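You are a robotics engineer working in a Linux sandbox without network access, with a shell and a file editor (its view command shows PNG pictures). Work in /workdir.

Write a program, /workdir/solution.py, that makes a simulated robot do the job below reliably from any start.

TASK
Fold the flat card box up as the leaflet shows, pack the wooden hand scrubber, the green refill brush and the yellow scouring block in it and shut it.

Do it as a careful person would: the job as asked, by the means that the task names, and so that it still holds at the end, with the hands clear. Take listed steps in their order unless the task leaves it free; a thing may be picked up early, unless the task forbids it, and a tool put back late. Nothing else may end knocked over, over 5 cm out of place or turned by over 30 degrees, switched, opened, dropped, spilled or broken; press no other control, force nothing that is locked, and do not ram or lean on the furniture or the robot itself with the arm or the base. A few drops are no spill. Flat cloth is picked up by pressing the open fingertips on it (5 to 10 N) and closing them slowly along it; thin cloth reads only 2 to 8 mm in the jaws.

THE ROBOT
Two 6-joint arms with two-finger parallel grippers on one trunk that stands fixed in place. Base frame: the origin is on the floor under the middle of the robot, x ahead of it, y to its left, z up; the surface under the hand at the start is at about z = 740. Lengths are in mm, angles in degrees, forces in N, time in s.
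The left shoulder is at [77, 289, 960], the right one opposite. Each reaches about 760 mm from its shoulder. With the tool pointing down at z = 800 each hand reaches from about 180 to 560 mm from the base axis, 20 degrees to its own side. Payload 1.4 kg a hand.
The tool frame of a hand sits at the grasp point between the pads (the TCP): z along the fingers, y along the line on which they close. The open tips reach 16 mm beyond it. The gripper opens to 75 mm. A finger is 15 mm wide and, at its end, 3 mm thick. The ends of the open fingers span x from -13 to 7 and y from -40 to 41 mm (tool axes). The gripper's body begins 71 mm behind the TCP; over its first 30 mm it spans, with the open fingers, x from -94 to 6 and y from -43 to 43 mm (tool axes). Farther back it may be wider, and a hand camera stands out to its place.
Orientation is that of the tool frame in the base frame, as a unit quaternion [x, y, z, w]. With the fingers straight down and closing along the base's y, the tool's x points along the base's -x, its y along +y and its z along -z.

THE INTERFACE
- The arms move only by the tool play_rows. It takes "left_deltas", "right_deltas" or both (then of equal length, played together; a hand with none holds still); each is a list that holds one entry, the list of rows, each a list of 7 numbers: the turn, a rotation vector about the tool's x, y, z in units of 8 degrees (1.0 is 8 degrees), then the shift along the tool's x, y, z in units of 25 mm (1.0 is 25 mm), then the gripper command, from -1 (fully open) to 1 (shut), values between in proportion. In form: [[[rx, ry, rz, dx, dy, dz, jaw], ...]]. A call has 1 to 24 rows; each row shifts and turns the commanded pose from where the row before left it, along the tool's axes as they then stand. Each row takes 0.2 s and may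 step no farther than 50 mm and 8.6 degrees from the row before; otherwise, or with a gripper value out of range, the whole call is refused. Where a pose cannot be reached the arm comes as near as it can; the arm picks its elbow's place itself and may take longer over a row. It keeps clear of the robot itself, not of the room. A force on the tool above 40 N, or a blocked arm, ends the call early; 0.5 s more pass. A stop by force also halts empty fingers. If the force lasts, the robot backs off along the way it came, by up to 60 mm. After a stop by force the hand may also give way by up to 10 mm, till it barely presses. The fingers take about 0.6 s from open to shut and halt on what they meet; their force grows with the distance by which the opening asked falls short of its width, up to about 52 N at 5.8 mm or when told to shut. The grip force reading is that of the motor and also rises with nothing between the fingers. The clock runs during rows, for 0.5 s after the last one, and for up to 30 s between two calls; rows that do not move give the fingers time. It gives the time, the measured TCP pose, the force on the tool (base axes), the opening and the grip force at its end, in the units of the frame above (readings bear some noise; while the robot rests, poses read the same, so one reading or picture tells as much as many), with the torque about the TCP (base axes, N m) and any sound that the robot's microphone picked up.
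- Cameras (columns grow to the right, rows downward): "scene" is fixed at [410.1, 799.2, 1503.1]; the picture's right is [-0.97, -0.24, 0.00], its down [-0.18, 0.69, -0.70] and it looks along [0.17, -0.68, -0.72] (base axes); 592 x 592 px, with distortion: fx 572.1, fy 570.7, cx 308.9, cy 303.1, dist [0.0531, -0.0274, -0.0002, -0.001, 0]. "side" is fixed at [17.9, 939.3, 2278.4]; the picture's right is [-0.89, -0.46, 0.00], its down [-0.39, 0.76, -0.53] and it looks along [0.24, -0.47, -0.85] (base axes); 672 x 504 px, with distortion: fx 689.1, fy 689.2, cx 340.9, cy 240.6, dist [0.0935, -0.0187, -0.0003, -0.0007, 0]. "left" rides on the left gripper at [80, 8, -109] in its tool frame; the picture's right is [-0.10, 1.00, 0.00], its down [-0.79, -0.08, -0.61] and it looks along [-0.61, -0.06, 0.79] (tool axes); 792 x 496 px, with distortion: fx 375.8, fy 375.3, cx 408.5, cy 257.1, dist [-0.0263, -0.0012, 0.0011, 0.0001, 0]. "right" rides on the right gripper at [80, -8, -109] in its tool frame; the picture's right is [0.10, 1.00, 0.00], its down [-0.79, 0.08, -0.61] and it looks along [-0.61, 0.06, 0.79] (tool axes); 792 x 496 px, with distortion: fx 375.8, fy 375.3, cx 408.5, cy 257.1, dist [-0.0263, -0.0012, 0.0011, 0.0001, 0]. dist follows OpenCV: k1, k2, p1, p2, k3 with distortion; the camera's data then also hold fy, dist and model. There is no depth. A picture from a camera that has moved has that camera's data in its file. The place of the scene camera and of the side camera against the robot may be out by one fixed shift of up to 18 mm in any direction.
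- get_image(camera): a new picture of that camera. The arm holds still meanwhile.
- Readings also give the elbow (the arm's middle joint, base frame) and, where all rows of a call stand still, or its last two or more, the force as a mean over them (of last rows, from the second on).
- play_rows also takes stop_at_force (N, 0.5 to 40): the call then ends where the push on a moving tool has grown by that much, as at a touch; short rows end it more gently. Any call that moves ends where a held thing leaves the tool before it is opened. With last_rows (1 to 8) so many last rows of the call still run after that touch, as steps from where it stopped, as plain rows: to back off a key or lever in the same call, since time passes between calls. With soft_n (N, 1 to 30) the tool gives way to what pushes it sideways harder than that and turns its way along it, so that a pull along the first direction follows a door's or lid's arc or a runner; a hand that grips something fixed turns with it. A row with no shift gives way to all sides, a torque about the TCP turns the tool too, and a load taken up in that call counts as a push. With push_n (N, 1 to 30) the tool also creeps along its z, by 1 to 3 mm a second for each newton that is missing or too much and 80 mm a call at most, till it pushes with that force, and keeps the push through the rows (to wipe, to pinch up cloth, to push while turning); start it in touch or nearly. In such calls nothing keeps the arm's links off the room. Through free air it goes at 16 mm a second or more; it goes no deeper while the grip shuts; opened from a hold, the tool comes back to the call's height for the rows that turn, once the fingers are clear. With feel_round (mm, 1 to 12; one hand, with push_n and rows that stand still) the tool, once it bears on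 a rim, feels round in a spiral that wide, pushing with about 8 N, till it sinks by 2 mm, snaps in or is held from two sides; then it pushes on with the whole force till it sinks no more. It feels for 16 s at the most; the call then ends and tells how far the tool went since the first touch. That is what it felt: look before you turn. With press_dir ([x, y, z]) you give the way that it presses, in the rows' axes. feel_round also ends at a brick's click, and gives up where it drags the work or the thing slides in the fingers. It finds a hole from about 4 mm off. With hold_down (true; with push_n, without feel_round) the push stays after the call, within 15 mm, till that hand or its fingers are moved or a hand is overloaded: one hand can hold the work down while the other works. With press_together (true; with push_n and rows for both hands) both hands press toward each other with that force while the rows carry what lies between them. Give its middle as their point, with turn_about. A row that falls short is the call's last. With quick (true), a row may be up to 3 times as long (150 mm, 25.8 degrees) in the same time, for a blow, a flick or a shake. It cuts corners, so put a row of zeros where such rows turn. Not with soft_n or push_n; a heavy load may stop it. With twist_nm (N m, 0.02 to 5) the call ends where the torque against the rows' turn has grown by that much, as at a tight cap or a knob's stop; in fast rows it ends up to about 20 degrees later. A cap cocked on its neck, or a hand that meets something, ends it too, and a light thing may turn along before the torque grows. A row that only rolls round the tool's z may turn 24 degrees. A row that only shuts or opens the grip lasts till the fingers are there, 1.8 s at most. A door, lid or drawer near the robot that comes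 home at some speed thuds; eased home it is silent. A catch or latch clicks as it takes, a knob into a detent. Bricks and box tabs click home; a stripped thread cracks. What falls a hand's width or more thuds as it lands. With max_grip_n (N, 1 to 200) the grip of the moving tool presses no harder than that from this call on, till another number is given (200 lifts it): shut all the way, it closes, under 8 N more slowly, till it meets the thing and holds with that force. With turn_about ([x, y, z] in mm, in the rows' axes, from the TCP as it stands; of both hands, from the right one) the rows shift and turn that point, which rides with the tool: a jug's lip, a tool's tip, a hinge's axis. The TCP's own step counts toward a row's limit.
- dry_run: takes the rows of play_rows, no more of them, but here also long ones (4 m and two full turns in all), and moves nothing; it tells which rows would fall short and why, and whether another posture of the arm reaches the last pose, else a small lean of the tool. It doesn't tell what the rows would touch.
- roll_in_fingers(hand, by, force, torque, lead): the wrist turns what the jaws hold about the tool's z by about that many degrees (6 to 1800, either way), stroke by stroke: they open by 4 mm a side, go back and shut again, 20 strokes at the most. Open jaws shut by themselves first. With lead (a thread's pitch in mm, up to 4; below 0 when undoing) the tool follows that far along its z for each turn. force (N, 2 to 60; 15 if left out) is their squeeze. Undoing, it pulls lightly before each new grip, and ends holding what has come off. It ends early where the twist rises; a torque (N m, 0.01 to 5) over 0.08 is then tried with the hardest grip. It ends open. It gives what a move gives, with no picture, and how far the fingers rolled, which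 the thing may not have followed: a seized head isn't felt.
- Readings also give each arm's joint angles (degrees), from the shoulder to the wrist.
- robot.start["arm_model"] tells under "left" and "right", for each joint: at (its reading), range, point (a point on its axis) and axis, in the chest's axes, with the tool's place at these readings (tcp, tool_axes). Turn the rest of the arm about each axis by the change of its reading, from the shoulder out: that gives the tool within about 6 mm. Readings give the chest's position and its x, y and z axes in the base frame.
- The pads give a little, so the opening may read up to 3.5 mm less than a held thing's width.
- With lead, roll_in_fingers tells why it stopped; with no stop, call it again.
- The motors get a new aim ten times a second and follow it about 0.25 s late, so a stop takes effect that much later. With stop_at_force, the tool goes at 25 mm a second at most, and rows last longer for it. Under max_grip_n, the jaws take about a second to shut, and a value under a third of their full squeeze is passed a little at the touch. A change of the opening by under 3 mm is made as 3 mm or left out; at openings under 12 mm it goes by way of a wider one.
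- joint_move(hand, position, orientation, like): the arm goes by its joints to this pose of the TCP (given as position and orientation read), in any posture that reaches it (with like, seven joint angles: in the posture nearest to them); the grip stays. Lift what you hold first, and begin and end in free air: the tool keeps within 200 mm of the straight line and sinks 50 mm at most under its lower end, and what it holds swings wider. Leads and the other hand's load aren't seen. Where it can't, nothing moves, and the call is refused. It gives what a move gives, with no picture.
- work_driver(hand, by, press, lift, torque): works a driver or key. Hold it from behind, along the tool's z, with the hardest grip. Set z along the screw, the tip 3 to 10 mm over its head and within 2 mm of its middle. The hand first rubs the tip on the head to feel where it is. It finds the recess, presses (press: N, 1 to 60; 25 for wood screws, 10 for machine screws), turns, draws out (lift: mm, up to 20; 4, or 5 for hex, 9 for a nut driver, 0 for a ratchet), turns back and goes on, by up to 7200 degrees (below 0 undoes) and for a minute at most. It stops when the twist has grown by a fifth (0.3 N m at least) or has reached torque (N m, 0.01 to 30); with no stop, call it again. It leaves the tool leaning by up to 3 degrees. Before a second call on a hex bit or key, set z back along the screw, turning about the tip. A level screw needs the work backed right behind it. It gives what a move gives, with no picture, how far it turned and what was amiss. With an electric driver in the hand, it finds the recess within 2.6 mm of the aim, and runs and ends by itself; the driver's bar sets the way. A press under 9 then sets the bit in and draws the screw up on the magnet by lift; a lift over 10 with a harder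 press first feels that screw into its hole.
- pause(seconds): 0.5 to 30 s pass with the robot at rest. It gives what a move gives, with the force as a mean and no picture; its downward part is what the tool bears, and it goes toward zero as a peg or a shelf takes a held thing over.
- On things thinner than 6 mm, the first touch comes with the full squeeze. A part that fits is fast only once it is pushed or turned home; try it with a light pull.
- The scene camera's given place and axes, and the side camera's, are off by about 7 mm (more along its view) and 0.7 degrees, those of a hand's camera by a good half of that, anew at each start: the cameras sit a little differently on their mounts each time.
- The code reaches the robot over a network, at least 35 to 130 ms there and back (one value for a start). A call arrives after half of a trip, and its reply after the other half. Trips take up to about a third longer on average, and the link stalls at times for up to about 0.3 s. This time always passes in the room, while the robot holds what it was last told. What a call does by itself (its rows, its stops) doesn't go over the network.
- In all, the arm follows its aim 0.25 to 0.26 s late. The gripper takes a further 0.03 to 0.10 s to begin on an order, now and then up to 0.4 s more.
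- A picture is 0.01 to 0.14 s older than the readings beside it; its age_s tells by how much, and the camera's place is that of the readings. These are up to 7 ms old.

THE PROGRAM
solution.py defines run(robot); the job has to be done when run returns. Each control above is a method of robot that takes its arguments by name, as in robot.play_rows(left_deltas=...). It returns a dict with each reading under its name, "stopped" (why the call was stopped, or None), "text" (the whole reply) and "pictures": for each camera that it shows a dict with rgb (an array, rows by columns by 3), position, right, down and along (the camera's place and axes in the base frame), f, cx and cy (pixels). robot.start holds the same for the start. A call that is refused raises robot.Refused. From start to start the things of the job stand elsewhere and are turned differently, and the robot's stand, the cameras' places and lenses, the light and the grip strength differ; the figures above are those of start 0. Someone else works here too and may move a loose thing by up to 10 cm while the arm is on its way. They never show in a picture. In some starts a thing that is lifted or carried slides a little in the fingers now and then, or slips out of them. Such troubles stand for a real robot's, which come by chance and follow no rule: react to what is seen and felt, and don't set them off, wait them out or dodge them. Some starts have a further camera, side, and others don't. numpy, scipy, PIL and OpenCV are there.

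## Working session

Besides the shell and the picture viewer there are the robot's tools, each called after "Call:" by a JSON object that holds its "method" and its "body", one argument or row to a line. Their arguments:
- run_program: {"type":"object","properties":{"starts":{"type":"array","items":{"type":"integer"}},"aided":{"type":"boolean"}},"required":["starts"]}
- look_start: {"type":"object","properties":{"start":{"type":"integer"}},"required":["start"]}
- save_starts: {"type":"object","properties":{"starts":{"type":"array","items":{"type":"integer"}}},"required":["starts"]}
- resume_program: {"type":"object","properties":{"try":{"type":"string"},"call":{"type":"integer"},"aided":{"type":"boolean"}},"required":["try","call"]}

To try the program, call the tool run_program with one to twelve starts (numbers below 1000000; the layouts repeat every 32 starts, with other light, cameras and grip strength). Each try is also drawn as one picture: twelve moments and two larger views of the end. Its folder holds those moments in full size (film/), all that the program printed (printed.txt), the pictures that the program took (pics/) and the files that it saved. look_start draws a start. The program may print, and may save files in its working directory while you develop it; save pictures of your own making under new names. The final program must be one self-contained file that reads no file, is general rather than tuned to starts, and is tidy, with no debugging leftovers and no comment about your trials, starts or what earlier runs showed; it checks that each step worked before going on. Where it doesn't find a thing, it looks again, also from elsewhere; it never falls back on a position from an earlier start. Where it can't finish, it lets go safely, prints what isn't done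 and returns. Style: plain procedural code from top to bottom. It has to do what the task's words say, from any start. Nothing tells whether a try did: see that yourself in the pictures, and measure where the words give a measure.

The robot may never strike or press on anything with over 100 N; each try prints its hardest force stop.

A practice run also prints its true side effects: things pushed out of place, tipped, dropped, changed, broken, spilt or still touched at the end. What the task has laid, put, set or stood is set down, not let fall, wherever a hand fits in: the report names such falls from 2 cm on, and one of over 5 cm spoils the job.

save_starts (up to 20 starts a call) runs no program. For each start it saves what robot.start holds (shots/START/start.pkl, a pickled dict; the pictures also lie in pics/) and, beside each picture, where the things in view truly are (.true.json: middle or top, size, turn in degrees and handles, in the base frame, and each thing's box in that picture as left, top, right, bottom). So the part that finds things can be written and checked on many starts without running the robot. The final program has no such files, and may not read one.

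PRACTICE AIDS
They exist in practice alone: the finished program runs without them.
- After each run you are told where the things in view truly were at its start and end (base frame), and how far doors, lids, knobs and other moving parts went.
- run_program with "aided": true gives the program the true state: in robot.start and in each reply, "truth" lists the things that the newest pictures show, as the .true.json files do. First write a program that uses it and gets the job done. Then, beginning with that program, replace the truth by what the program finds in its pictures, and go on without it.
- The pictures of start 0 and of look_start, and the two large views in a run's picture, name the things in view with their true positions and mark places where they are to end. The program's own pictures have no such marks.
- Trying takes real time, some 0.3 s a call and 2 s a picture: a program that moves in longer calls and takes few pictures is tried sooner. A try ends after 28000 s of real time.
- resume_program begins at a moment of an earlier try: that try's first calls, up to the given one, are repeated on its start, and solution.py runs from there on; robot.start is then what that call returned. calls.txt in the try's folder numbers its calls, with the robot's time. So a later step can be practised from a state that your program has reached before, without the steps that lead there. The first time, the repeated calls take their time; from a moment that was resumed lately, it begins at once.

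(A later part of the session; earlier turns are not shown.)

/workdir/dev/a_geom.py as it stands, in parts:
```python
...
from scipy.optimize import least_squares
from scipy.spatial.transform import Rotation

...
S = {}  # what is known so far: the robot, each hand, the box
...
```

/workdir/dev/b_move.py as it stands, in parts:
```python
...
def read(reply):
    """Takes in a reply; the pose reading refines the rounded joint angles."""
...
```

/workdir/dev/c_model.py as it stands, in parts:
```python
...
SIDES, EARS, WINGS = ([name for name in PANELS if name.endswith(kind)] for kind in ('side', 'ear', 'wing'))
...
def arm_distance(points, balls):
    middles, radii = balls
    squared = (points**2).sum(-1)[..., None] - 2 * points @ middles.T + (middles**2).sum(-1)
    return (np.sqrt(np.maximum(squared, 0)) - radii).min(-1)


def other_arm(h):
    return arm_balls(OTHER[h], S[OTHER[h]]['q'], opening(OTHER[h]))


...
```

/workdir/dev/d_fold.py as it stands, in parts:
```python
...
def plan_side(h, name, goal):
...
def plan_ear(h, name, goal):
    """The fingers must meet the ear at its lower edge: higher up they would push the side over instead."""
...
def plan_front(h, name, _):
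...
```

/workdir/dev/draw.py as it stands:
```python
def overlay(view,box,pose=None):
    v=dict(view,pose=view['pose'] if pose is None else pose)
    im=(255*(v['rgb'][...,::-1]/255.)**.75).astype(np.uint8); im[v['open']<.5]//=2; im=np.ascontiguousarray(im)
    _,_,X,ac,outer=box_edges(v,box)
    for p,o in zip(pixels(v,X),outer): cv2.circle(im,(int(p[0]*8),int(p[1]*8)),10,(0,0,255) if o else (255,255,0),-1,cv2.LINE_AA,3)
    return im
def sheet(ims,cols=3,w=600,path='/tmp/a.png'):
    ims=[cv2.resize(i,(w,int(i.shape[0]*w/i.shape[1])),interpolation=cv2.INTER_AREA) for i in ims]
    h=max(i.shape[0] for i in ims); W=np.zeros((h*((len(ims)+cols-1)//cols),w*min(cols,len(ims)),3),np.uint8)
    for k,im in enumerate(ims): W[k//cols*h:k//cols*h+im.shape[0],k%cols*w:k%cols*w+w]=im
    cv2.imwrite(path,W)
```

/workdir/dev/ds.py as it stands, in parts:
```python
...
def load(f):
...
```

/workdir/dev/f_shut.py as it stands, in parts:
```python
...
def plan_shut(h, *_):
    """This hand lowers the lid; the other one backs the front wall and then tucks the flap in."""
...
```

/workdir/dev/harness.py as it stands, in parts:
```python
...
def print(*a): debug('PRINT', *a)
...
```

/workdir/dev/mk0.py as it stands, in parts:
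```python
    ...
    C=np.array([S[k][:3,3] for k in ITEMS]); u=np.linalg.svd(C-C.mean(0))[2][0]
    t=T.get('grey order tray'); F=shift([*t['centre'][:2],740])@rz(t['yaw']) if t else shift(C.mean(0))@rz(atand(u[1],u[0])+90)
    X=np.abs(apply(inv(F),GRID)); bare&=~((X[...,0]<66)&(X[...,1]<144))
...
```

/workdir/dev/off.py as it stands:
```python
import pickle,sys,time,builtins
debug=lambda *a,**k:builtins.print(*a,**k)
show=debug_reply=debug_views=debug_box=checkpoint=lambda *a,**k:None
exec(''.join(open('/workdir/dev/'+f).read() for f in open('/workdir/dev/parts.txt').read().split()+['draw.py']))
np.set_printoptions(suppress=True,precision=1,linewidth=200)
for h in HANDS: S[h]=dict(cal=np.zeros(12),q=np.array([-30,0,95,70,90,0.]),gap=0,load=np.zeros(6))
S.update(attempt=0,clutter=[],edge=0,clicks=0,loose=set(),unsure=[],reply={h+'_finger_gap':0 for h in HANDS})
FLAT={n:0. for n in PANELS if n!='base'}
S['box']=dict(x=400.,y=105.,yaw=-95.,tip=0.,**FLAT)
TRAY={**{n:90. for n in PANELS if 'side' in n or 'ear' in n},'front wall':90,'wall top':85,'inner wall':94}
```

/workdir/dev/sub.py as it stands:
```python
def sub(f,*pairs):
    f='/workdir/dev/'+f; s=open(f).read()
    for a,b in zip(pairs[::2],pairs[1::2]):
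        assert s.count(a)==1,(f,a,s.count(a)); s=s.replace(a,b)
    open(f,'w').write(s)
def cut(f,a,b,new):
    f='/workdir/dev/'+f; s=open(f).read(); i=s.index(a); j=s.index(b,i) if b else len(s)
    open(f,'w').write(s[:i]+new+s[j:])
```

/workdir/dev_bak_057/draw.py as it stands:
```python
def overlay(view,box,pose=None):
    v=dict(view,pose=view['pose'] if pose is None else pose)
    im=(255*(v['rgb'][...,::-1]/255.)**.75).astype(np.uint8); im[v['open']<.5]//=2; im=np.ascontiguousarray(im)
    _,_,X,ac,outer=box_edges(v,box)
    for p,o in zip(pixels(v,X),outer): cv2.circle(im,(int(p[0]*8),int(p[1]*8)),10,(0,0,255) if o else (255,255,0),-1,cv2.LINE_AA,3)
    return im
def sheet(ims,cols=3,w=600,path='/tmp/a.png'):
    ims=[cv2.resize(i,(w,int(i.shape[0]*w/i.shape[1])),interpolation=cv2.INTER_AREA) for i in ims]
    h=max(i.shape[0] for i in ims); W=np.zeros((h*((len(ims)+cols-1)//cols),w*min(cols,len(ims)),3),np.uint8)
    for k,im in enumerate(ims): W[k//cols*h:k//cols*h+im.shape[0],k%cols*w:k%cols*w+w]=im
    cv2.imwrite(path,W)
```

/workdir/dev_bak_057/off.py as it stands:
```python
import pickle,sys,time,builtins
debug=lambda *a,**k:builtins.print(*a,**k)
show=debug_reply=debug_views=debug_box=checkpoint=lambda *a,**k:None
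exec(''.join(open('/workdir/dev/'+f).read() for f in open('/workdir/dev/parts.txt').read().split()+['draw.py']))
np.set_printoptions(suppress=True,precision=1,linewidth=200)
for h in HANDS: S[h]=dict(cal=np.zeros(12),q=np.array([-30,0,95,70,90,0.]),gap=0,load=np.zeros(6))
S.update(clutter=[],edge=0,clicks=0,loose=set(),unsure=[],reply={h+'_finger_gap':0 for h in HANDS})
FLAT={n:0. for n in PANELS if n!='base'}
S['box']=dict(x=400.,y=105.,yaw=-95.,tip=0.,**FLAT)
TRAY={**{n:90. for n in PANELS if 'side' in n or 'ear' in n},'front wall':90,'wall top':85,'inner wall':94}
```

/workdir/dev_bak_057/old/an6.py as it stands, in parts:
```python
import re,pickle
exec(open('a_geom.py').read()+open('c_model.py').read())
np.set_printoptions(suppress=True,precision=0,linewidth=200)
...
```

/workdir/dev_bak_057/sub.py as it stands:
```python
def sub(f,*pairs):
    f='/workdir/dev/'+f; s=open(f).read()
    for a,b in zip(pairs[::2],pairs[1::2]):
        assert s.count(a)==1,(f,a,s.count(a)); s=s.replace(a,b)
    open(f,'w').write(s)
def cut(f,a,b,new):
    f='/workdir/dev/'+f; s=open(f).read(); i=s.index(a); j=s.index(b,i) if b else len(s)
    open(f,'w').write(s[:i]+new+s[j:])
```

```bash
cd /workdir/runs; for s in 1 2 7 23 14; do echo "--- $s"; awk '/== front wall/{p=1} /CHECKPOINT 4/{p=0} p' 058_start$s/log.txt | grep -v "glance\|place" | cut -c1-150 | head -34; done
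```

```text
--- 1
== front wall 0 right [ 8.  -0.1 -0.2  0.2] -0.23
    holds tip [10.8 55.5  6.8] F [-3.  4. 25.]
    table tip [  -0.2 -193.2   -1.1] F [3. 0. 9.]
    bears tip [  -1.9 -189.3   -1. ] F [ -6. -15.   2.]
    pried err [-5.4 -0.2  1. ] RB=90 WT=9 tip [   0.5 -183.4   70.8] F [ 3.  3. -0.]
    k1 3N gap 0 tip [  -0.4 -175.4   28.1] F [-3. -6.  1.]
    k2 5N gap 0 err [-5.5  0.   1. ] RB=90 FW=9 WT=36 IW=13 tip [  -1.3 -146.3   26.9] F [-5. -7.  4.]
    k3 3N gap 0 tip [  -0.3 -117.9   56.5] F [-0. -1. -4.]
    k4 2N gap 36 tip [  0.5 -74.   69.7] F [3. 0. 3.]
    k5 4N gap 54 err [-5.8  0.2  0.9] LF=92 RB=90 FW=91 WT=34 IW=10 tip [  0.6 -72.7  62.5] F [-0. -2.  6.]
    k6 4N gap 57 tip [  0.1 -64.3  52.6] F [-5. -7.  4.]
    k7 5N gap 48 tip [  1.3 -56.4  47. ] F [ 1. -4.  8.]
    k8 7N gap 38 tip [  1.9 -59.1  40.3] F [ -6. -10.  10.]
  ODD None stopped in row 7 (right hand): the held thing left the tool; the commanded pose is now the measured one []
    k9 10N gap 26 err [-5.9  0.   1. ] LS=90 LF=92 RB=90 FW=90 WT=98 IW=50 tip [  0.8 -65.4  26.9] F [-1. -5. 12.]
    down 27 tip [  3.4 -67.1  14.9] F [4. 4. 8.]
    squeezed gap 8.9 err [-6.2 -0.3  1. ] LS=89 LF=90 RB=90 FW=90 WT=75 IW=105 tip [  1.1 -73.1  18.5] F [ 1.  0. -6.]
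    strip 10 gap 9.2 grip 14 err [-6.2  0.5  1. ] LS=89 LF=90 RB=90 FW=90 WT=78 IW=102 tip [  1.4 -74.   14.9] F [ 2.  1. 12.]
  ODD click, click None []
    strip 16 gap 9.2 grip 13 err [-6.2  0.5  1. ] LS=89 LF=90 RB=90 FW=90 WT=80 IW=100 tip [  1.5 -73.6  15.7] F [-3. -2. 16.]
  ODD None stopped in row 1 (left hand): the force on the tool passed its limit at 40 N (the readings are from after the stop); the commanded pose is 
      ['<lambda>', 'work', 'fold_front', 'seat_tabs', 'set_gap'] (array([  7.4,  36. , 119.3,  14.9,  69.8,  64.5]), [-0.2, 0.4, 1.9]) (array([41.4, 6
PRINT the right arm was held up
  #46 look 0.86 at 386 95 1 err [-0.8 -1.8  0.2] LS=90 RS=90 LF=86(90) RF=90 LB=90 RB=94(90) FW=90 WT=84(80) IW=96(99)
--- 2
== front wall 0 right [ 8.  -0.1 -0.2  0.2] -0.24
    holds tip [12.9 59.3  7. ] F [-4.  5. 28.]
    table tip [  -3.8 -193.2   -1.6] F [-4. -2.  5.]
    bears tip [  -4.7 -189.6   -1.9] F [ -6. -13.   2.]
    pried err [1.3 1.4 1.1] LF=90 LB=88 FW=5 WT=24 tip [  -1.1 -184.8   70.2] F [ 3.  3. -0.]
    k1 0N gap 0 tip [  -1.7 -169.8   32.3] F [-1. -2. -2.]
    k2 2N gap 0 err [0.5 2.2 1.1] LF=90 LB=88 FW=11 WT=42 IW=6 tip [  -0.5 -145.5   26.4] F [-5. -4.  2.]
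    k3 3N gap 0 tip [   0.  -120.7   57. ] F [-0. -4. -2.]
    k4 2N gap 36 tip [  0.5 -75.4  67.9] F [ 2. -0.  2.]
    k5 2N gap 54 err [0.4 2.3 1.1] LF=90 RF=92 LB=88 FW=90 WT=40 IW=5 tip [  1.2 -72.5  61.9] F [-4. -2.  3.]
    k6 3N gap 57 tip [ -0.6 -65.   53.2] F [-4. -4.  5.]
    k7 5N gap 50 tip [  0.2 -56.8  45.1] F [ 0. -4.  6.]
    k8 6N gap 40 tip [ -0.1 -59.8  37.5] F [-7. -9.  9.]
  ODD None stopped in row 7 (right hand): the held thing left the tool; the commanded pose is now the measured one []
    k9 9N gap 27 err [0.1 2.7 1.1] RS=90 LF=90 RF=90 LB=88 FW=90 WT=98 IW=52 tip [ -0.8 -66.6  23.5] F [ 1. -5. 11.]
    down 27 tip [  2.7 -68.4  12.5] F [3. 5. 5.]
    squeezed gap 8.7 err [-0.2  3.   1.2] RS=90 LF=90 RF=90 LB=88 FW=90 WT=77 IW=104 tip [  0.4 -75.4  15.7] F [ 2.  3. -4.]
  ODD click, click None []
    strip 10 gap 9.1 grip 13 err [-0.2  3.6  1.2] RS=90 LF=90 RF=90 LB=88 FW=90 WT=80 IW=100 tip [  0.2 -75.6  13.1] F [ 4.  2. 14.]
  #49 look 0.95 at 390 93 1 err [ 4.4 -0.8  0.6] LS=90 RS=90 LF=86(90) RF=86(90) LB=92(88) RB=87 FW=90 WT=84(80) IW=96(99)
--- 7
== front wall 0 right [ 8.1  0.1 -0.7 -0. ] -0.23
    holds tip [ 5.4 55.5  6.8] F [-4.  5. 28.]
    table tip [  -0.5 -191.6   -0.9] F [-4. -3.  7.]
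    bears tip [  -2.6 -188.7   -1. ] F [ -4. -15.   2.]
    pried err [1.  2.1 0.3] RS=86 LB=85 WT=14 tip [   0.9 -178.8   67.7] F [ 4.  2. -1.]
    k1 1N gap 0 tip [   0.5 -169.2   31.4] F [ 2. -2. -3.]
    k2 1N gap 0 err [0.6 2.6 0.5] RS=86 LB=85 FW=11 WT=37 IW=10 tip [  -0.3 -145.4   25.4] F [-4. -5.  3.]
    k3 2N gap 0 tip [   0.5 -119.4   58.3] F [-1. -4.  0.]
    k4 1N gap 37 tip [ -0.9 -73.4  68.1] F [3. 0. 3.]
    k5 1N gap 54 err [0.5 2.7 0.5] RS=86 LF=90 LB=85 FW=90 WT=36 IW=9 tip [  0.1 -72.6  61.8] F [-3. -2.  5.]
    k6 2N gap 57 tip [ -0.8 -64.5  53.4] F [-4. -4.  4.]
    k7 3N gap 48 tip [ -0.1 -56.8  43.8] F [ 0. -3.  7.]
    k8 4N gap 39 tip [  0.1 -58.9  38. ] F [-5. -8.  6.]
  ODD None stopped in row 7 (right hand): the held thing left the tool; the commanded pose is now the measured one []
    k9 7N gap 27 err [0.3 2.8 0.4] LS=90 LF=90 LB=85 FW=90 WT=98 IW=51 tip [ -1.4 -65.2  25.6] F [-0. -4.  8.]
    down 27 tip [  1.3 -67.5  13.1] F [3. 5. 7.]
    squeezed gap 13.0 err [0.  1.9 0.4] LS=90 LF=90 LB=85 FW=89 WT=71 IW=103 tip [  0.  -71.7  18.4] F [-1. -2. -0.]
    strip 10 gap 12.8 grip 10 err [-0.1  3.1  0.4] LS=90 LF=90 LB=85 FW=90 WT=71 IW=104 tip [ -0.6 -72.5  13.6] F [ 1. -1. 12.]
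    strip 16 gap 12.8 grip 10 err [-0.1  3.1  0.4] LS=90 LF=90 LB=85 FW=90 WT=70 IW=104 tip [  0.6 -73.1  15.2] F [-4. -4. 16.]
    strip 22 gap 12.8 grip 10 err [-0.1  3.1  0.4] LS=90 LF=90 LB=85 FW=90 WT=70 IW=104 tip [ -0.6 -71.4  15.9] F [-2. -2. 18.]
    squeezed gap 8.4 err [-0.1  3.2  0.5] LS=90 LF=90 LB=85 RB=88 FW=90 WT=69 IW=111 tip [ -1.5 -74.2  16.2] F [-0. -2.  0.]
    strip 10 gap 8.9 grip 16 err [-0.1  3.5  0.5] LS=90 LF=90 LB=85 RB=88 FW=90 WT=70 IW=110 tip [ -1.2 -74.6  16.7] F [ 0. -1. 13.]
    strip 16 gap 9.0 grip 17 err [-0.1  3.3  0.5] LS=90 LF=90 LB=85 RB=88 FW=90 WT=77 IW=103 tip [ -0.9 -74.8  17. ] F [ 0. -1. 20.]
  ODD click, click None []
    strip 22 gap 9.1 grip 17 err [-0.1  3.2  0.5] LS=90 LF=90 LB=85 RB=88 FW=90 WT=80 IW=100 tip [ -0.5 -75.   17.2] F [-1. -1. 26.]
  #53 look 0.84 at 381 89 0 err [3.9 0.7 0.3] LS=90 RS=90 LF=86(90) RF=89 LB=91(85) RB=91(88) FW=90 WT=84(80) IW=96(99)
--- 23
== front wall 0 right [ 8.  -0.1 -0.2  0.2] -0.24
    holds tip [-2.7 55.4  5.7] F [-2.  4. 28.]
    table tip [  -1.5 -193.7   -0.8] F [ 0. -1.  9.]
    bears tip [  -2.1 -190.8   -0.4] F [ -5. -14.   3.]
    pried err [-14.1   2.6  -0.5] LF=86 LB=88 WT=7 tip [  -0.6 -182.5   69.7] F [ 5.  4. -1.]
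    k1 4N gap 0 tip [  -3.1 -177.2   27.1] F [-1. -8.  2.]
    k2 6N gap 0 err [-14.3   2.8  -0.4] LF=86 LB=88 FW=12 WT=33 IW=14 tip [  -0.5 -145.2   27.2] F [-5. -8.  4.]
    k3 3N gap 0 tip [   0.4 -118.5   55.7] F [-0. -1. -3.]
    k4 3N gap 36 tip [  2.1 -73.6  71.7] F [ 2. -1.  4.]
    k5 4N gap 54 err [-14.7   2.9  -0.4] LF=92 RF=90 LB=88 FW=90 WT=32 IW=10 tip [  1.8 -71.1  64.4] F [ 1. -1.  6.]
    k6 4N gap 57 tip [  1.6 -62.9  54.4] F [-5. -5.  3.]
    k7 5N gap 48 tip [  1.7 -56.9  44.8] F [ 1. -4.  7.]
    k8 7N gap 40 tip [  2.  -59.6  37.8] F [-3. -8.  8.]
    k9 10N gap 27 err [-14.7   2.9  -0.4] LS=90 LF=93 RF=93 LB=88 FW=90 WT=98 IW=45 tip [  1.6 -65.2  30. ] F [ 2. -4. 11.]
  ODD None stopped in row 4 (right hand): the held thing left the tool; the commanded pose is now the measured one []
  ODD None stopped in row 4 (right hand): the held thing left the tool; the commanded pose is now the measured one []
PRINT the left arm was held up
    squeezed gap 8.5 err [-16.8   2.4  -0.7] LS=89 LF=90 RF=90 LB=87 FW=90 WT=78 IW=103 tip [  2.  -75.7  15. ] F [ 4.  4. -1.]
    strip 10 gap 9.0 grip 18 err [-14.7   4.6  -0.7] LS=89 LF=90 RF=90 LB=87 FW=90 WT=79 IW=101 tip [ -1.3 -77.4  10.6] F [-3. -3. 12.]
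  ODD click, click None []
    strip 16 gap 9.0 grip 18 err [-14.7   4.6  -0.7] LS=89 LF=90 RF=90 LB=87 FW=90 WT=80 IW=100 tip [ -0.3 -77.3  11.3] F [-3. -1. 16.]
  #44 look 0.94 at 381 89 -1 err [-8.8  1.1 -0.2] LS=90 RS=90 LF=83(90) RF=86(90) LB=90(87) RB=91 FW=90 WT=84(80) IW=96(99)
--- 14
== front wall 0 right [  8.2  12.   -1.  -16.5] -1.48
    holds tip [-8.3 56.5  8.9] F [-1.  5. 28.]
    table tip [ -17.8 -192.4    0.9] F [-1. -2. 12.]
    bears tip [ -19.5 -191.3    1.1] F [ -4. -13.   2.]
    pried err [-7.3  4.   0.9] LF=86 RB=88 WT=5 tip [ -16.8 -181.8   72.6] F [ 2.  4. -0.]
    k1 5N gap 0 tip [ -13.8 -180.6   27.6] F [-1. -9. -1.]
    k2 4N gap 0 err [-7.6  4.5  0.9] LF=86 RB=88 FW=25 WT=20 IW=10 tip [ -17.3 -141.9   26.1] F [ 1. -2.  3.]
    k3 3N gap 0 tip [ -16.1 -120.9   55.2] F [ 0. -2. -5.]
    k4 4N gap 36 tip [-16.2 -73.8  70.2] F [-5. -5.  4.]
    k5 5N gap 54 err [-7.7  4.7  0.9] LF=95 RF=97 RB=88 FW=91 WT=35 IW=12 tip [-15.5 -71.2  61.5] F [ 0. -2.  5.]
    k6 3N gap 57 tip [-12.3 -59.8  55.7] F [-3. -3.  5.]
    k7 6N gap 48 tip [-13.8 -58.4  46.6] F [ 0. -7.  9.]
    k8 10N gap 39 tip [-14.  -61.3  34.7] F [ 0. -6. 11.]
  ODD None stopped in row 7 (right hand): the held thing left the tool; the commanded pose is now the measured one []
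    k9 9N gap 26 err [-7.9  4.9  0.9] LF=92 RF=92 RB=88 FW=90 WT=65 IW=90 tip [-13.  -67.7  22.8] F [ 4. -3.  6.]
    down 27 tip [-14.6 -69.7  10.3] F [2. 4. 0.]
    squeezed gap 8.3 err [-8.   5.2  0.9] LF=90 RF=90 RB=88 FW=90 WT=68 IW=112 tip [-15.4 -77.1   9.8] F [-0. -1.  0.]
    strip 10 gap 9.1 grip 11 err [-8.1  5.3  0.9] LF=90 RF=90 RB=88 FW=90 WT=68 IW=112 tip [-16.1 -76.3   8.3] F [-1.  0. 11.]
    strip 16 gap 9.1 grip 11 err [-8.1  5.4  0.9] LF=90 RF=90 RB=88 FW=90 WT=68 IW=112 tip [-15.3 -76.9   6.1] F [ 0.  0. 17.]
    strip 22 gap 9.1 grip 11 err [-8.1  5.4  0.9] LF=90 RF=90 RB=88 FW=90 WT=68 IW=112 tip [-16.2 -77.5   6.2] F [ 3.  3. 19.]
    squeezed gap 8.3 err [-8.2  6.   1. ] LF=90 RF=90 RB=88 FW=90 WT=64 IW=116 tip [-17.3 -76.7  14.5] F [2. 1. 0.]
    strip 10 gap 8.8 grip 18 err [-8.2  6.   1. ] LF=90 RF=90 RB=88 FW=90 WT=64 IW=116 tip [-17.8 -76.1  13.1] F [ 0. -0. 12.]
    strip 16 gap 8.8 grip 18 err [-8.2  6.   1. ] LF=90 RF=90 RB=88 FW=90 WT=64 IW=116 tip [-16.9 -76.5  13.7] F [-1. -0. 19.]
    strip 22 gap 9.0 grip 16 err [-8.3  6.1  1. ] LF=90 RF=90 RB=88 FW=90 WT=65 IW=115 tip [-18.4 -78.2   6.1] F [ 1.  2. 19.]
    squeezed gap 8.6 err [-8.7  6.8  1. ] LF=90 RF=90 RB=88 FW=90 WT=62 IW=117 tip [-18.  -77.2  15.1] F [ 2. -1.  1.]
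    strip 10 gap 8.6 grip 19 err [-8.7  7.   1. ] LF=90 RF=90 RB=88 FW=90 WT=62 IW=117 tip [-18.1 -76.9  14.5] F [ 2.  0. 14.]
    strip 16 gap 8.6 grip 19 err [-8.7  7.   1. ] LF=90 RF=90 RB=88 FW=90 WT=63 IW=117 tip [-18.3 -78.6  14.1] F [ 2.  1. 19.]
    strip 22 gap 9.0 grip 20 err [-8.7  7.   1. ] LF=90 RF=90 RB=88 FW=90 WT=64 IW=116 tip [-18.6 -76.3  13.8] F [ 2. -0. 22.]
    squeezed gap 8.3 err [-9.   7.2  0.9] LF=90 RF=90 RB=88 FW=90 WT=63 IW=117 tip [-17.7 -77.6  14.6] F [ 1. -1. -1.]
    strip 10 gap 9.0 grip 14 err [-9.   7.3  0.8] LF=90 RF=90 RB=88 FW=90 WT=63 IW=117 tip [-18.1 -77.1  13.4] F [ 3.  0. 14.]
    strip 16 gap 9.1 grip 15 err [-9.   7.4  0.8] LF=90 RF=90 RB=88 FW=90 WT=63 IW=117 tip [-18.3 -77.4  11.6] F [ 1.  2. 18.]
    strip 22 gap 9.1 grip 10 err [-9.   7.5  0.9] LF=90 RF=90 RB=88 FW=90 WT=63 IW=116 tip [-17.  -77.8   7.5] F [ 1.  1. 19.]
  #59 look 0.92 at 391 86 -0 err [-1.8 -0.8  0.3] LS=82(86) RS=94(88) LF=85 RF=89 LB=91(86) RB=89 FW=51 WT=55(39) IW=56(70)
  route [390.9  85.9  -0.2] [380 100   0] [-0.4  0.2  0.1] [83. 83. 88. 87. 86. 85. 84. 83. 82. 82. 81. 80.]
```

```bash
free -m; cat /sys/fs/cgroup/memory.max /sys/fs/cgroup/memory.peak /sys/fs/cgroup/memory.events 2>/dev/null; dmesg 2>/dev/null | tail -5; cat /workdir/runs/058_start9/printed.txt | tail; ls /workdir/runs/058_start9 | tr '\n' ' '; cd /workdir/dev; cat > t3.py <<'E'
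import resource,sys
exec(open('/workdir/dev/off.py').read())
def m(t): print(t,resource.getrusage(0).ru_maxrss//1024,'MB',round(time.process_time(),1))
m('import')
S.update(pickle.load(open('/workdir/runs/058_start9/ck_1.pkl','rb')))
for name in EARS[:2]: plan_ear('left',name,160); m('ear')
S.update(pickle.load(open('/workdir/runs/058_start9/ck_0.pkl','rb')))
plan_side('left','left side',151); m('side')
S.update(pickle.load(open('/workdir/runs/058_start2/ck_4.pkl','rb')))
plan_front('right','front wall',0); m('front')
plan_shut('left'); m('shut')
E
OPENBLAS_NUM_THREADS=1 python3 t3.py
```

```text
               total        used        free      shared  buff/cache   available
Mem:            3984         287        3785          13          71        3697
Swap:              0           0           0
calls.txt ck_0.pkl ck_1.pkl film film.png log.txt pics printed.txt s003_pried.png s007_pried.png s008_over.png s012_over.png solution.py v001.pkl v002.pkl v004.pkl v005.pkl v006.pkl v009.pkl v010.pkl v011.pkl v013.pkl import 102 MB 0.4
ear 1154 MB 2.2
ear 1154 MB 3.3
side 1154 MB 4.4
front 1331 MB 6.1
shut 1331 MB 6.2
```

```bash
cd /workdir/dev; cat > ed.py <<'E'
from sub import *
cut('c_model.py','    squared = (points**2)','def other_arm','''    parts = np.array_split(points.reshape(-1, 3), points.size // 1000 + 1)
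    return np.concatenate([(cdist(part, middles) - radii).min(1) for part in parts]).reshape(points.shape[:-1])


''')
sub('a_geom.py','from scipy.spatial.transform','from scipy.spatial.distance import cdist\nfrom scipy.spatial.transform')
E
python3 ed.py; OPENBLAS_NUM_THREADS=1 python3 t3.py; cd ../runs; for s in 1 23; do echo "--- $s"; awk '/CHECKPOINT 4/{p=1} p' 058_start$s/log.txt | cut -c1-220 | head -40; done
```

```text
import 102 MB 0.3
ear 117 MB 1.0
ear 121 MB 1.7
side 121 MB 2.3
front 125 MB 3.1
shut 125 MB 3.3
--- 1
CHECKPOINT 4 896.0 real 1393 cpu 73
  in place back wall -1.12
  place [390 110 -35] -0.22
  route [385.6  95.4   0.5] [390 110 -35] [ 0.5 -1.  -0.7] [90. 87. 84. 81. 79. 77. 75. 74. 73. 72. 71. 71.]
  carry left left side [30.  -0.2 -0.1 -0.5] 2 -0.0
  #47 glance left 62/63 at 382 96 0 err [-4.1 -0.8 -0. ]
 [0N 1.9] [0N 1.9]    led tip [-97.6   0.3  30.9] F [-4.  0.  0.]
  #48 look 0.92 at 388 109 -35 err [-4.6 -0.6 -0.1] LS=90 RS=90 LF=86(90) RF=90 LB=90 RB=94 FW=90 WT=84(80) IW=96(99)
== back wall 0 left left side [ 30.  -40.4  45.4   0.4] -0.22
  #49 glance left 85/88 at 390 112 -35 err [-3.1  2.  -0.2]
 [0N 1.9] [3N 1.9] [7N 1.9] [8N 1.9] [8N 1.9] [8N 1.9] [9N 1.9]    led tip [-92.9  53.3  51.2] F [-3. -3. 14.]
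  #50 look 0.40 at 392 106 -36 err [-4.3 -0.6 -0.3] LS=90 RS=90 LF=86(90) RF=90 LB=90 RB=94 FW=90 WT=84(80) IW=96(99)
  #51 look 0.94 at 397 107 -36 err [ 0.7 -0.3  0.1 11.6] LS=90 RS=90 LF=86(90) RF=90 LB=90 RB=94(89) FW=90 WT=84(80) IW=96(99) BW=11(26)
== back wall 0 left left side [30.  -7.7 51.3  0.1] -0.19
  #52 glance left 18/98 at 392 104 -37 err [-4.6 -3.4 -1.3 11.6]
PRINT the box has moved
  #53 look 0.48 at 392 106 -36 err [-3.8 -0.8 -0.6] LS=90 RS=90 LF=86(90) RF=90 LB=90 RB=94 FW=90 WT=84(80) IW=96(99)
  #54 look 0.49 at 397 107 -36 err [ 0.4 -0.7  0.1  2. ] LS=90 RS=90 LF=86(90) RF=90 LB=90 RB=94 FW=90 WT=84(80) IW=96(99) BW=2(26)
  #55 look 0.41 at 393 106 -36 err [-3.7 -0.9 -0.2] LS=90 RS=90 LF=86 RF=90 LB=90 RB=94 FW=90 WT=84(80) IW=96(99) BW=0(26)
PRINT the box is not to be seen as it should be. Not done: folding the back wall, folding the wings in, laying the tray down, folding the flap in, packing, shutting the lid
--- 23
CHECKPOINT 4 840.8 real 1270 cpu 65
== back wall 0 left left side [ 30.  -15.2  25.4  -0.2] -0.83
  #45 glance left 36/36 at 379 92 -1 err [-10.5   4.1  -0.2]
 [2N 2.1] [4N 2.1] [8N 2.1] [6N 2.1] [7N 2.1] [7N 2.1] [7N 2.1]    led tip [-93.5  39.1  63.8] F [-1. -3. 14.]
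  #46 look 0.89 at 378 85 -1 err [-12.4   0.6  -0.4   0.4] LS=90 RS=90 LF=83(90) RF=86(90) LB=90(88) RB=91 FW=90 WT=84 IW=96 BW=34
CHECKPOINT 5 903.3 real 1361 cpu 68
  in place right lid wing -5.76
  place [ 290  110 -100] -0.74
  route [377.9  85.3  -0.8] [ 290  110 -100] [ 0.7 -1.1  0.9] [71. 60. 51. 44. 39. 37. 36. 38. 41. 46. 47. 26.]
  carry left right side [ 30.   -1.  -23.6  -0.5] 4 -0.04
  #47 glance left 34/66 at 382 84 -0 err [-8.1 -0.5 -0.4  0.4]
 [0N 2.1] [0N 2.1] [0N 2.1] [1N 2.1] [2N 2.1] [2N 2.1] [2N 2.1] [3N 2.1]    led tip [98.4 32.4 71.2] F [-1.  2.  8.]
  #48 look 0.90 at 296 105 -100 err [-12.    1.9  -0.7   0.2] LS=90 RS=90 LF=83(90) RF=86(90) LB=90(88) RB=91(88) FW=90 WT=84 IW=96 BW=33
== left lid wing 160 left [   8.3   -4.1    0.3 -209.    37.4] -0.79
  #49 glance right 53/55 at 296 104 -100 err [-12.1   1.4  -0.5   0.2]
    holds tip [ 14.1 221.7   4.2] F [ 1.  4. 18.]
  #50 glance left 19/44 at 302 107 -100 err [-6.4  4.  -0.3  0. ]
    table tip [-142.1  208.1    1.4] F [ 0.  5. 10.]
    bears tip [-137.   207.8    2. ] F [-12. -10.   1.]
    pried err [-6.4  4.  -0.3  0. ] LF=90 LB=88 RB=88 LW=17 tip [-154.8  202.7   27.1] F [ 0.  2. -1.]
    table tip [-142.6  207.1    3.6] F [ 0. -6.  6.]
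    bears tip [-120.   203.9    5.6] F [-2. -6. -0.]
 [7 3.0N r28] [24 2.7N r31] [33 3.2N r29] [44 3.8N r29] [57 4.3N r29] [71 4.9N r29] [93 4.7N r29] [115 4.1N r30] [137 3.5N r31] [158 3.3N r31] [166 3.2N r31]    over err [-6.4  4.  -0.5 -0. ] LF=90 LB=88 RB=88 LW=164 tip
  ODD thud None []
  #53 look 0.08 at 483 19 -75 err [-189.6  -53.9 -164.6    9.5] LS=90 RS=90 LF=83 RF=86(90) LB=90 RB=91(88) FW=90 WT=84 IW=96 BW=29(41) LW=4(92)
  #54 look 0.28 at 426 26 -90 err [-245.9  -86.7 -181.3   11.1] LS=90 RS=90 LF=83 RF=86(90) LB=90 RB=91(88) FW=90 WT=84 IW=96 BW=28(41) LW=5(92)
  #55 look 0.18 at 459 75 -106 err [-211.1   13.4 -193.    13.1] LS=90 RS=90 LF=83 RF=86(90) LB=90 RB=91(88) FW=90 WT=84 IW=96 BW=31(41) LW=73(92)
PRINT the box is not to be seen as it should be
  #56 look 0.09 at 474 15 -76 err [-195.9  -46.3 -163.3   11.2] LS=90 RS=90 LF=83 RF=86(90) LB=90 RB=91(88) FW=90 WT=84 IW=96 BW=29(41) LW=44(92)
  #57 look 0.27 at 425 25 -90 err [-246.4  -87.  -181.4   12.1] LS=90 RS=90 LF=83 RF=86(90) LB=90 RB=91(88) FW=90 WT=84 IW=96 BW=29(41) LW=5(92)
  #58 look 0.10 at 461 79 -108 err [-40.7 -51.1 -10.6  15.7] LS=90 RS=90 LF=83 RF=86(90) LB=90 RB=91(88) FW=90 WT=84 IW=96 BW=33(41) LW=72(92)
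PRINT the box is not to be seen as it should be. Not done: folding the wings in, laying the tray down, folding the flap in, packing, shutting the lid
```

```bash
cd /workdir/runs; grep -v "cal view\|glance" 058_start3/log.txt | cut -c1-190 | head -90
```

```text
blank 363 [429, 217, -44]
cal [ 0.  -0.3  0.7  0.8  2.3  0.7  3.1 -0.4 -0.5 -1.6  0.4  0.4] [ 0.1  0.   0.3 -0.9 -0.6  1.3 -3.1  0.4 -1.3 -1.  -0.3  0.9] 12 [1.2 1.5 0.9 1.2 1.2 1.5 2.7 0.8 0.9 0.8 1.3 0.7]
spot yellow scouring block 0 0
spot yellow scouring block 0.68 [ 508.2 -127.9]
spot yellow scouring block 0.97 [ 514.4 -125.3]
spot green refill brush 0.91 [ 428.  -109.1]
spot wooden hand scrubber 0.95 [348.3 -83.6]
edge 170.0
CHECKPOINT 0 130.1 real 163 cpu 21
== left side 151 left [ 7.8  2.6  0.9 -5.2 33.9] -0.79
    holds tip [  3.6 -45.1   7. ] F [ 5. -1. 26.]
    table tip [-154.2    6.7   -0.7] F [-0.  2. 12.]
    bears tip [-152.2    3.6   -0.2] F [-14.  -3.   4.]
    pried err [-3.2  4.9  0.2] LS=17 tip [-166.     4.5   35.8] F [ 3.  4. -0.]
    table tip [-156.3    1.     1.1] F [-3. -2. 12.]
    bears tip [-139.5    8.1    4.2] F [-3. -1.  2.]
 [6 3.0N r43] [27 2.1N r43] [41 2.9N r42] [57 3.2N r42] [73 3.4N r42] [90 3.6N r41] [108 3.2N r41] [126 3.0N r41] [142 6.0N r40] [148 8.9N r40] [150 10.5N r40]    over err [-2.8  4.6  0.1] L
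  #5 look 0.75 at 429 235 -43 err [-3.2  3.   0.1] LS=86 LF=-15 LB=-15
  in place right side -3.85
  place [405 140 -95] -0.76
  route [429.  234.8 -43. ] [405 140 -95] [-0.8  0.2  0.9] [62. 56. 55. 58. 46. 40. 30. 27. 25. 31. 25. 20.]
  carry left left side [30.  -0.1  0.2  0.5] 4 -0.0
 [0N 2.2] [0N 2.2] [0N 2.2] [0N 2.2]    led tip [-98.7   0.4  31.8] F [-1. -4.  0.]
  #7 look 0.82 at 406 141 -95 err [-4.3  5.7  0.3] LS=88 LF=-16 LB=-15
== right side 151 right [  7.9   0.4  -1.  -14.8  38.1] -0.79
    holds tip [-15.1  19.5   5.2] F [-4.  2. 24.]
    table tip [158.6 -18.3   9.7] F [ 0.  1. 14.]
    bears tip [78.9 -8.2 20.5] F [ 3. -3.  0.]
    pried err [-3.6  4.6  0.3]  tip [165.7 -15.5  43.9] F [-4.  4. -1.]
    table tip [153.5 -14.2   7.5] F [ 2.  1. 10.]
    bears tip [152.1 -15.    7.6] F [11. -4.  5.]
 [2 3.0N r56] [25 1.2N r44] [46 0.6N r41] [67 0.4N r40] [85 0.2N r41] [102 0.2N r40] [120 0.0N r41] [138 0.0N r40] [152 0.0N r42]    over err [-3.1  5.1  0.4]  tip [ 60.7 -13.7  28.8] F [-2.
  #12 look 0.88 at 406 141 -95 err [-2.7  6.8  0. ] LS=87 LF=-14 RF=-1 LB=-15 RB=1
== right side 151 right [  7.7  -0.2  -0.3 -14.   37.6] -0.71
    holds tip [  7.1 -51.5   5.9] F [-9. -6. 26.]
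    table tip [158.6 -16.8   9.6] F [ 0. -0. 12.]
    bears tip [68.7 -7.6 20.1] F [ 2. -3. -1.]
    pried err [-3.2 11.6 -1.2]  tip [167.2 -14.3  43.2] F [-5.  3. -1.]
    table tip [158.6 -14.7   8.1] F [ 4.  0. 12.]
    bears tip [158.6 -15.7   7.9] F [13. -3.  6.]
 [1 3.0N r62] [25 1.3N r44] [43 0.6N r41] [64 0.4N r41] [83 0.3N r41] [100 0.4N r41] [116 0.2N r39] [134 0.0N r40] [152 0.0N r41]    over err [-3.4 11.9 -1.3]  tip [ 61.5 -12.9  29. ] F [ 2.
  #17 look 0.91 at 410 135 -94 err [-5.2  6.6  0.1] LS=87 RS=4(0) LF=-15 RF=-1 LB=-15 RB=1
== right side 151 right [  8.1   2.4  -0.8 -25.   34.3] -0.8
    holds tip [  9.9 -54.    9.4] F [-2. -1. 18.]
    table tip [158.2 -26.    2.4] F [ 3. -0.  8.]
    bears tip [122.7 -19.2   4. ] F [13. -3. -2.]
    pried err [ -3.4 -42.3  -7.2] LS=110 RS=-0 tip [168.2 -26.1  36.2] F [-4.  4. -1.]
    table tip [148.1 -19.8  14.2] F [ 2. -1. 12.]
    bears tip [134.1 -22.7  20.7] F [-0.  1. -3.]
 [12 3.0N r38] [33 0.9N r43] [53 0.5N r40] [72 0.2N r42] [91 0.3N r42] [108 0.5N r40] [126 0.3N r40] [144 0.0N r41] [152 0.0N r40]    over err [ -3.4 -42.   -7.1] LS=110 RS=-0 tip [ 62.2 -24
  #22 look 0.69 at 419 185 -91 err [-6.7  2.  -0.3] LS=88 RS=65(-0) LF=-15 RF=-10(0) LB=-16 RB=-8(0)
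== right side 157 right [ 7.9 -0.3 -0.5  0.4 37.9] -0.21
    holds tip [-19.6 -57.4   2.5] F [-5.  1. 27.]
 [42 3.0N r41] [70 1.7N r42] [90 0.6N r43] [107 0.3N r41] [124 0.2N r41] [142 0.1N r40] [156 0.1N r40]    over err [-4.7  4.6  0.7] RS=-0 RF=0 RB=0 tip [60.5  0.8 19.7] F [ 5. -7.  1.]
  #26 look 0.76 at 421 188 -90 err [-5.4  5.1  0.3] LS=88 LF=-15 RF=-3(0) LB=-14 RB=1
== right side 157 right [13.1  8.4 -0.2 -7.4 38.3] -0.67
    holds tip [ 3.9 18.7  6.2] F [-7.  3. 25.]
    table tip [151.8  -4.9  16. ] F [-2.  2. 15.]
    bears tip [ 72.9 -12.5  32.9] F [ 1. -1. -1.]
    pried err [-3.3  6.  -0.2] RF=0 tip [168.4  -8.5  48.5] F [-5.  5. -0.]
    table tip [154.2  -7.    5.9] F [ 1. -1.  9.]
    bears tip [129.4 -10.7  14.5] F [ 2. -3.  1.]
 [18 3.0N r34] [38 0.6N r42] [59 0.3N r41] [77 0.3N r41] [95 0.4N r41] [113 0.5N r40] [132 0.5N r40] [151 0.4N r40] [159 0.3N r39]    over err [-3.1  6.9 -0. ] RF=0 tip [61.3 -7.2 22.8] F [ 
  #31 look 0.57 at 420 187 -90 err [-5.7  5.4  0.2] LS=88 RS=40(-0) LF=-14 RF=-4(0) LB=-16 RB=-13(0)
== right side 157 right [ 8.  -0.1 -0.6 -0.1 38.3] -0.22
    holds tip [-16.6 -56.8   3.6] F [-6.  2. 19.]
 [15 3.0N r45] [40 1.2N r42] [61 0.5N r43] [80 0.3N r43] [98 0.4N r42] [115 0.7N r41] [132 0.8N r39] [152 0.4N r39] [158 0.2N r38]    over err [-1.9  3.1  1. ] RS=-0 RF=0 RB=0 tip [61.9 -0.6
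  #35 look 0.69 at 421 184 -90 err [-4.7  3.9  0.2] LS=88 RS=44(-0) LF=-15 LB=-16
== right side 157 right [ 8.   0.3 -0.6  0.2 38. ] -0.24
    holds tip [-18.9  46.6   3.1] F [-5. -0. 25.]
 [18 3.0N r46] [45 1.3N r42] [66 0.3N r43] [82 0.3N r41] [100 0.4N r42] [117 0.6N r41] [134 0.8N r39] [153 0.3N r40] [156 0.5N r40]    over err [-2.   1.7  1.1] RS=-0 tip [60.5  0.7 19.6] F 
  #39 look 0.65 at 422 184 -90 err [-3.9  4.6  0.4] LS=87 RS=69(-0) LF=-15 RF=-5(0) LB=-15 RB=-1
CHECKPOINT 1 784.0 real 1272 cpu 65
== left front ear 160 left [  3.7  37.8  40.9 -38.6 -21.4  34.5] -0.76
    holds tip [57.2  9.7  8.5] F [ 3. -3. 25.]
 [-2 0.0N] [30 0.6N] [63 1.1N] [95 1.7N] [128 1.2N] [160 0.7N]    over err [-4.4  4.3  0.5] LS=79 RS=-0 LF=158 RF=0 tip [-76.3 -33.6  11.7] F [ 1.  2. -3.]
  #43 look 0.52 at 423 184 -91 err [-3.3  4.6  0.1] LS=76 RS=66(-0) LF=84(87) RF=-6(0) LB=-16 RB=-3(0)
  #44 look 0.70 at 426 183 -91 err [0.2 3.6 0. ] LS=78 RS=66(-0) LF=81(87) RF=-3(0) LB=-17 RB=-1
== left back ear 160 left [-11.4  41.6  31.5  10.8 -11.   -6.5] -0.49
    holds tip [ 73.2 -44.6   4.1] F [ 4. -3. 25.]
 [-4 0.1N] [29 0.6N] [62 0.5N] [94 0.6N] [127 0.3N] [160 0.8N]    over err [0.  5.5 0.4] LS=81 RS=-0 LF=87 RF=0 LB=154 tip [-77.8  35.5  13.1] F [ 1.  5. -1.]
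  #48 look 0.60 at 424 184 -91 err [-2.5  3.8  0.1] LS=80 RS=62(-0) LF=81(87) RF=-3(0) LB=87(82) RB=-2
== right front ear 160 right [ 13.7 -44.4 139.2 -29.    2.5 -19.1] -0.49
    holds tip [-32.7  19.2   3.7] F [-1.  1. 24.]
 [8 0.1N] [38 0.1N] [69 0.1N] [99 0.1N] [130 0.0N] [160 0.1N]    over err [2.4 6.4 0.2] RS=-0 LF=87 RF=0 LB=82 tip [ 81.2 -31.8  12.9] F [ 7. -3.  2.]
  #52 look 0.69 at 423 184 -91 err [-2.7  4.5  0.2] LS=80 RS=95(-0) LF=83(87) LB=86(82) RB=-8(0)
== right front ear 160 right [ 12.3 -44.6 144.6 -28.5   0.8  20.7] -0.56
    holds tip [-28.6   5.9   3.9] F [-1. -1. 26.]
 [10 0.0N] [40 0.1N] [70 0.0N] [100 0.0N] [130 0.0N] [160 0.0N]    over err [-2.2  5.7 -0.1] RS=-0 LF=87 LB=82 RB=0 tip [ 76.  -31.9  11.2] F [ 5. -3.  1.]
  #56 look 0.69 at 424 184 -91 err [-2.1  4.3  0.2] LS=80 RS=92(-0) LF=81(87) RF=3(0) LB=87(82) RB=-8(0)
```

```bash
cd /workdir/dev; cat ds.py; cat > vs.py <<'E'
# vs.py RUN n n n ... : sheet of the pictures behind log marks (v###.pkl or s###*.png), with the tray's true place
import sys,glob,pickle,cv2,numpy as np
exec(open('/workdir/dev/draw.py').read())
d=glob.glob('/workdir/runs/'+sys.argv[1])[0]; ims=[]
for n in map(int,sys.argv[2:]):
    for f in glob.glob(d+'/s%03d_*.png'%n): im=cv2.imread(f); cv2.putText(im,f.split('/')[-1],(5,25),0,.9,(0,255,255),2); ims.append(im)
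    for f in glob.glob(d+'/v%03d.pkl'%n):
        D=pickle.load(open(f,'rb')); t=D['truth'].get('grey order tray'); print(n,t and (t['centre'],t['yaw']))
        for v in D['views']: im=cv2.imdecode(v['png'],1)[...,::-1].copy(); cv2.putText(im,'#%d %s'%(n,v['hand']),(5,25),0,.9,(0,255,255),2); ims.append(im)
ims=[(255*(i/255.)**.75).astype(np.uint8) for i in ims]
sheet(ims,min(len(ims),3) if len(ims)!=4 else 2,520)
E
python3 vs.py 058_start3 5 7 9 10 11 12 17 22 >/dev/null; python3 vs.py 058_start3 1 2 5 6 7 8 9 12 13 14 17 18 19 22; python3 vs.py 058_start3 5 7 9 10 12
```

```text
exec(open('/workdir/dev/off.py').read())
import glob
SHORT = {'left side':'LS','right side':'RS','left front ear':'LF','right front ear':'RF','left back ear':'LB','right back ear':'RB','front wall':'FW','wall top':'WT','inner wall':'IW','back wall':'BW','lid':'LID','lid flap':'FL','left lid wing':'LW','right lid wing':'RW'}
def load(f):
    d=pickle.load(open(f,'rb')); S.update(d['S']); S['clutter']=[]
    S['reply']={h+'_finger_gap':S[h]['gap'] for h in HANDS}
    V=[]
    for v in d['views']:
        v=dict(v,rgb=cv2.imdecode(v['png'],1)); V.append(make_view(v,v['pose']))
    now={n:d['truth']['flat card box '+n]['now'] for n in SHORT if 'flat card box '+n in d['truth']}
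    return V,now,d
1 ([439.0, -106.0, 746.0], -106.0)
2 None
5 None
6 None
7 ([439.0, -106.0, 746.0], -106.0)
8 None
9 ([439.0, -106.0, 746.0], -106.0)
12 ([455.0, -83.0, 746.0], -95.0)
13 ([455.0, -83.0, 746.0], -95.0)
14 ([455.0, -86.0, 746.0], -95.0)
17 ([456.0, -87.0, 746.0], -94.0)
18 ([456.0, -87.0, 746.0], -94.0)
19 ([456.0, -87.0, 746.0], -94.0)
22 ([483.0, -25.0, 748.0], -94.0)
5 None
7 ([439.0, -106.0, 746.0], -106.0)
9 ([439.0, -106.0, 746.0], -106.0)
12 ([455.0, -83.0, 746.0], -95.0)
```

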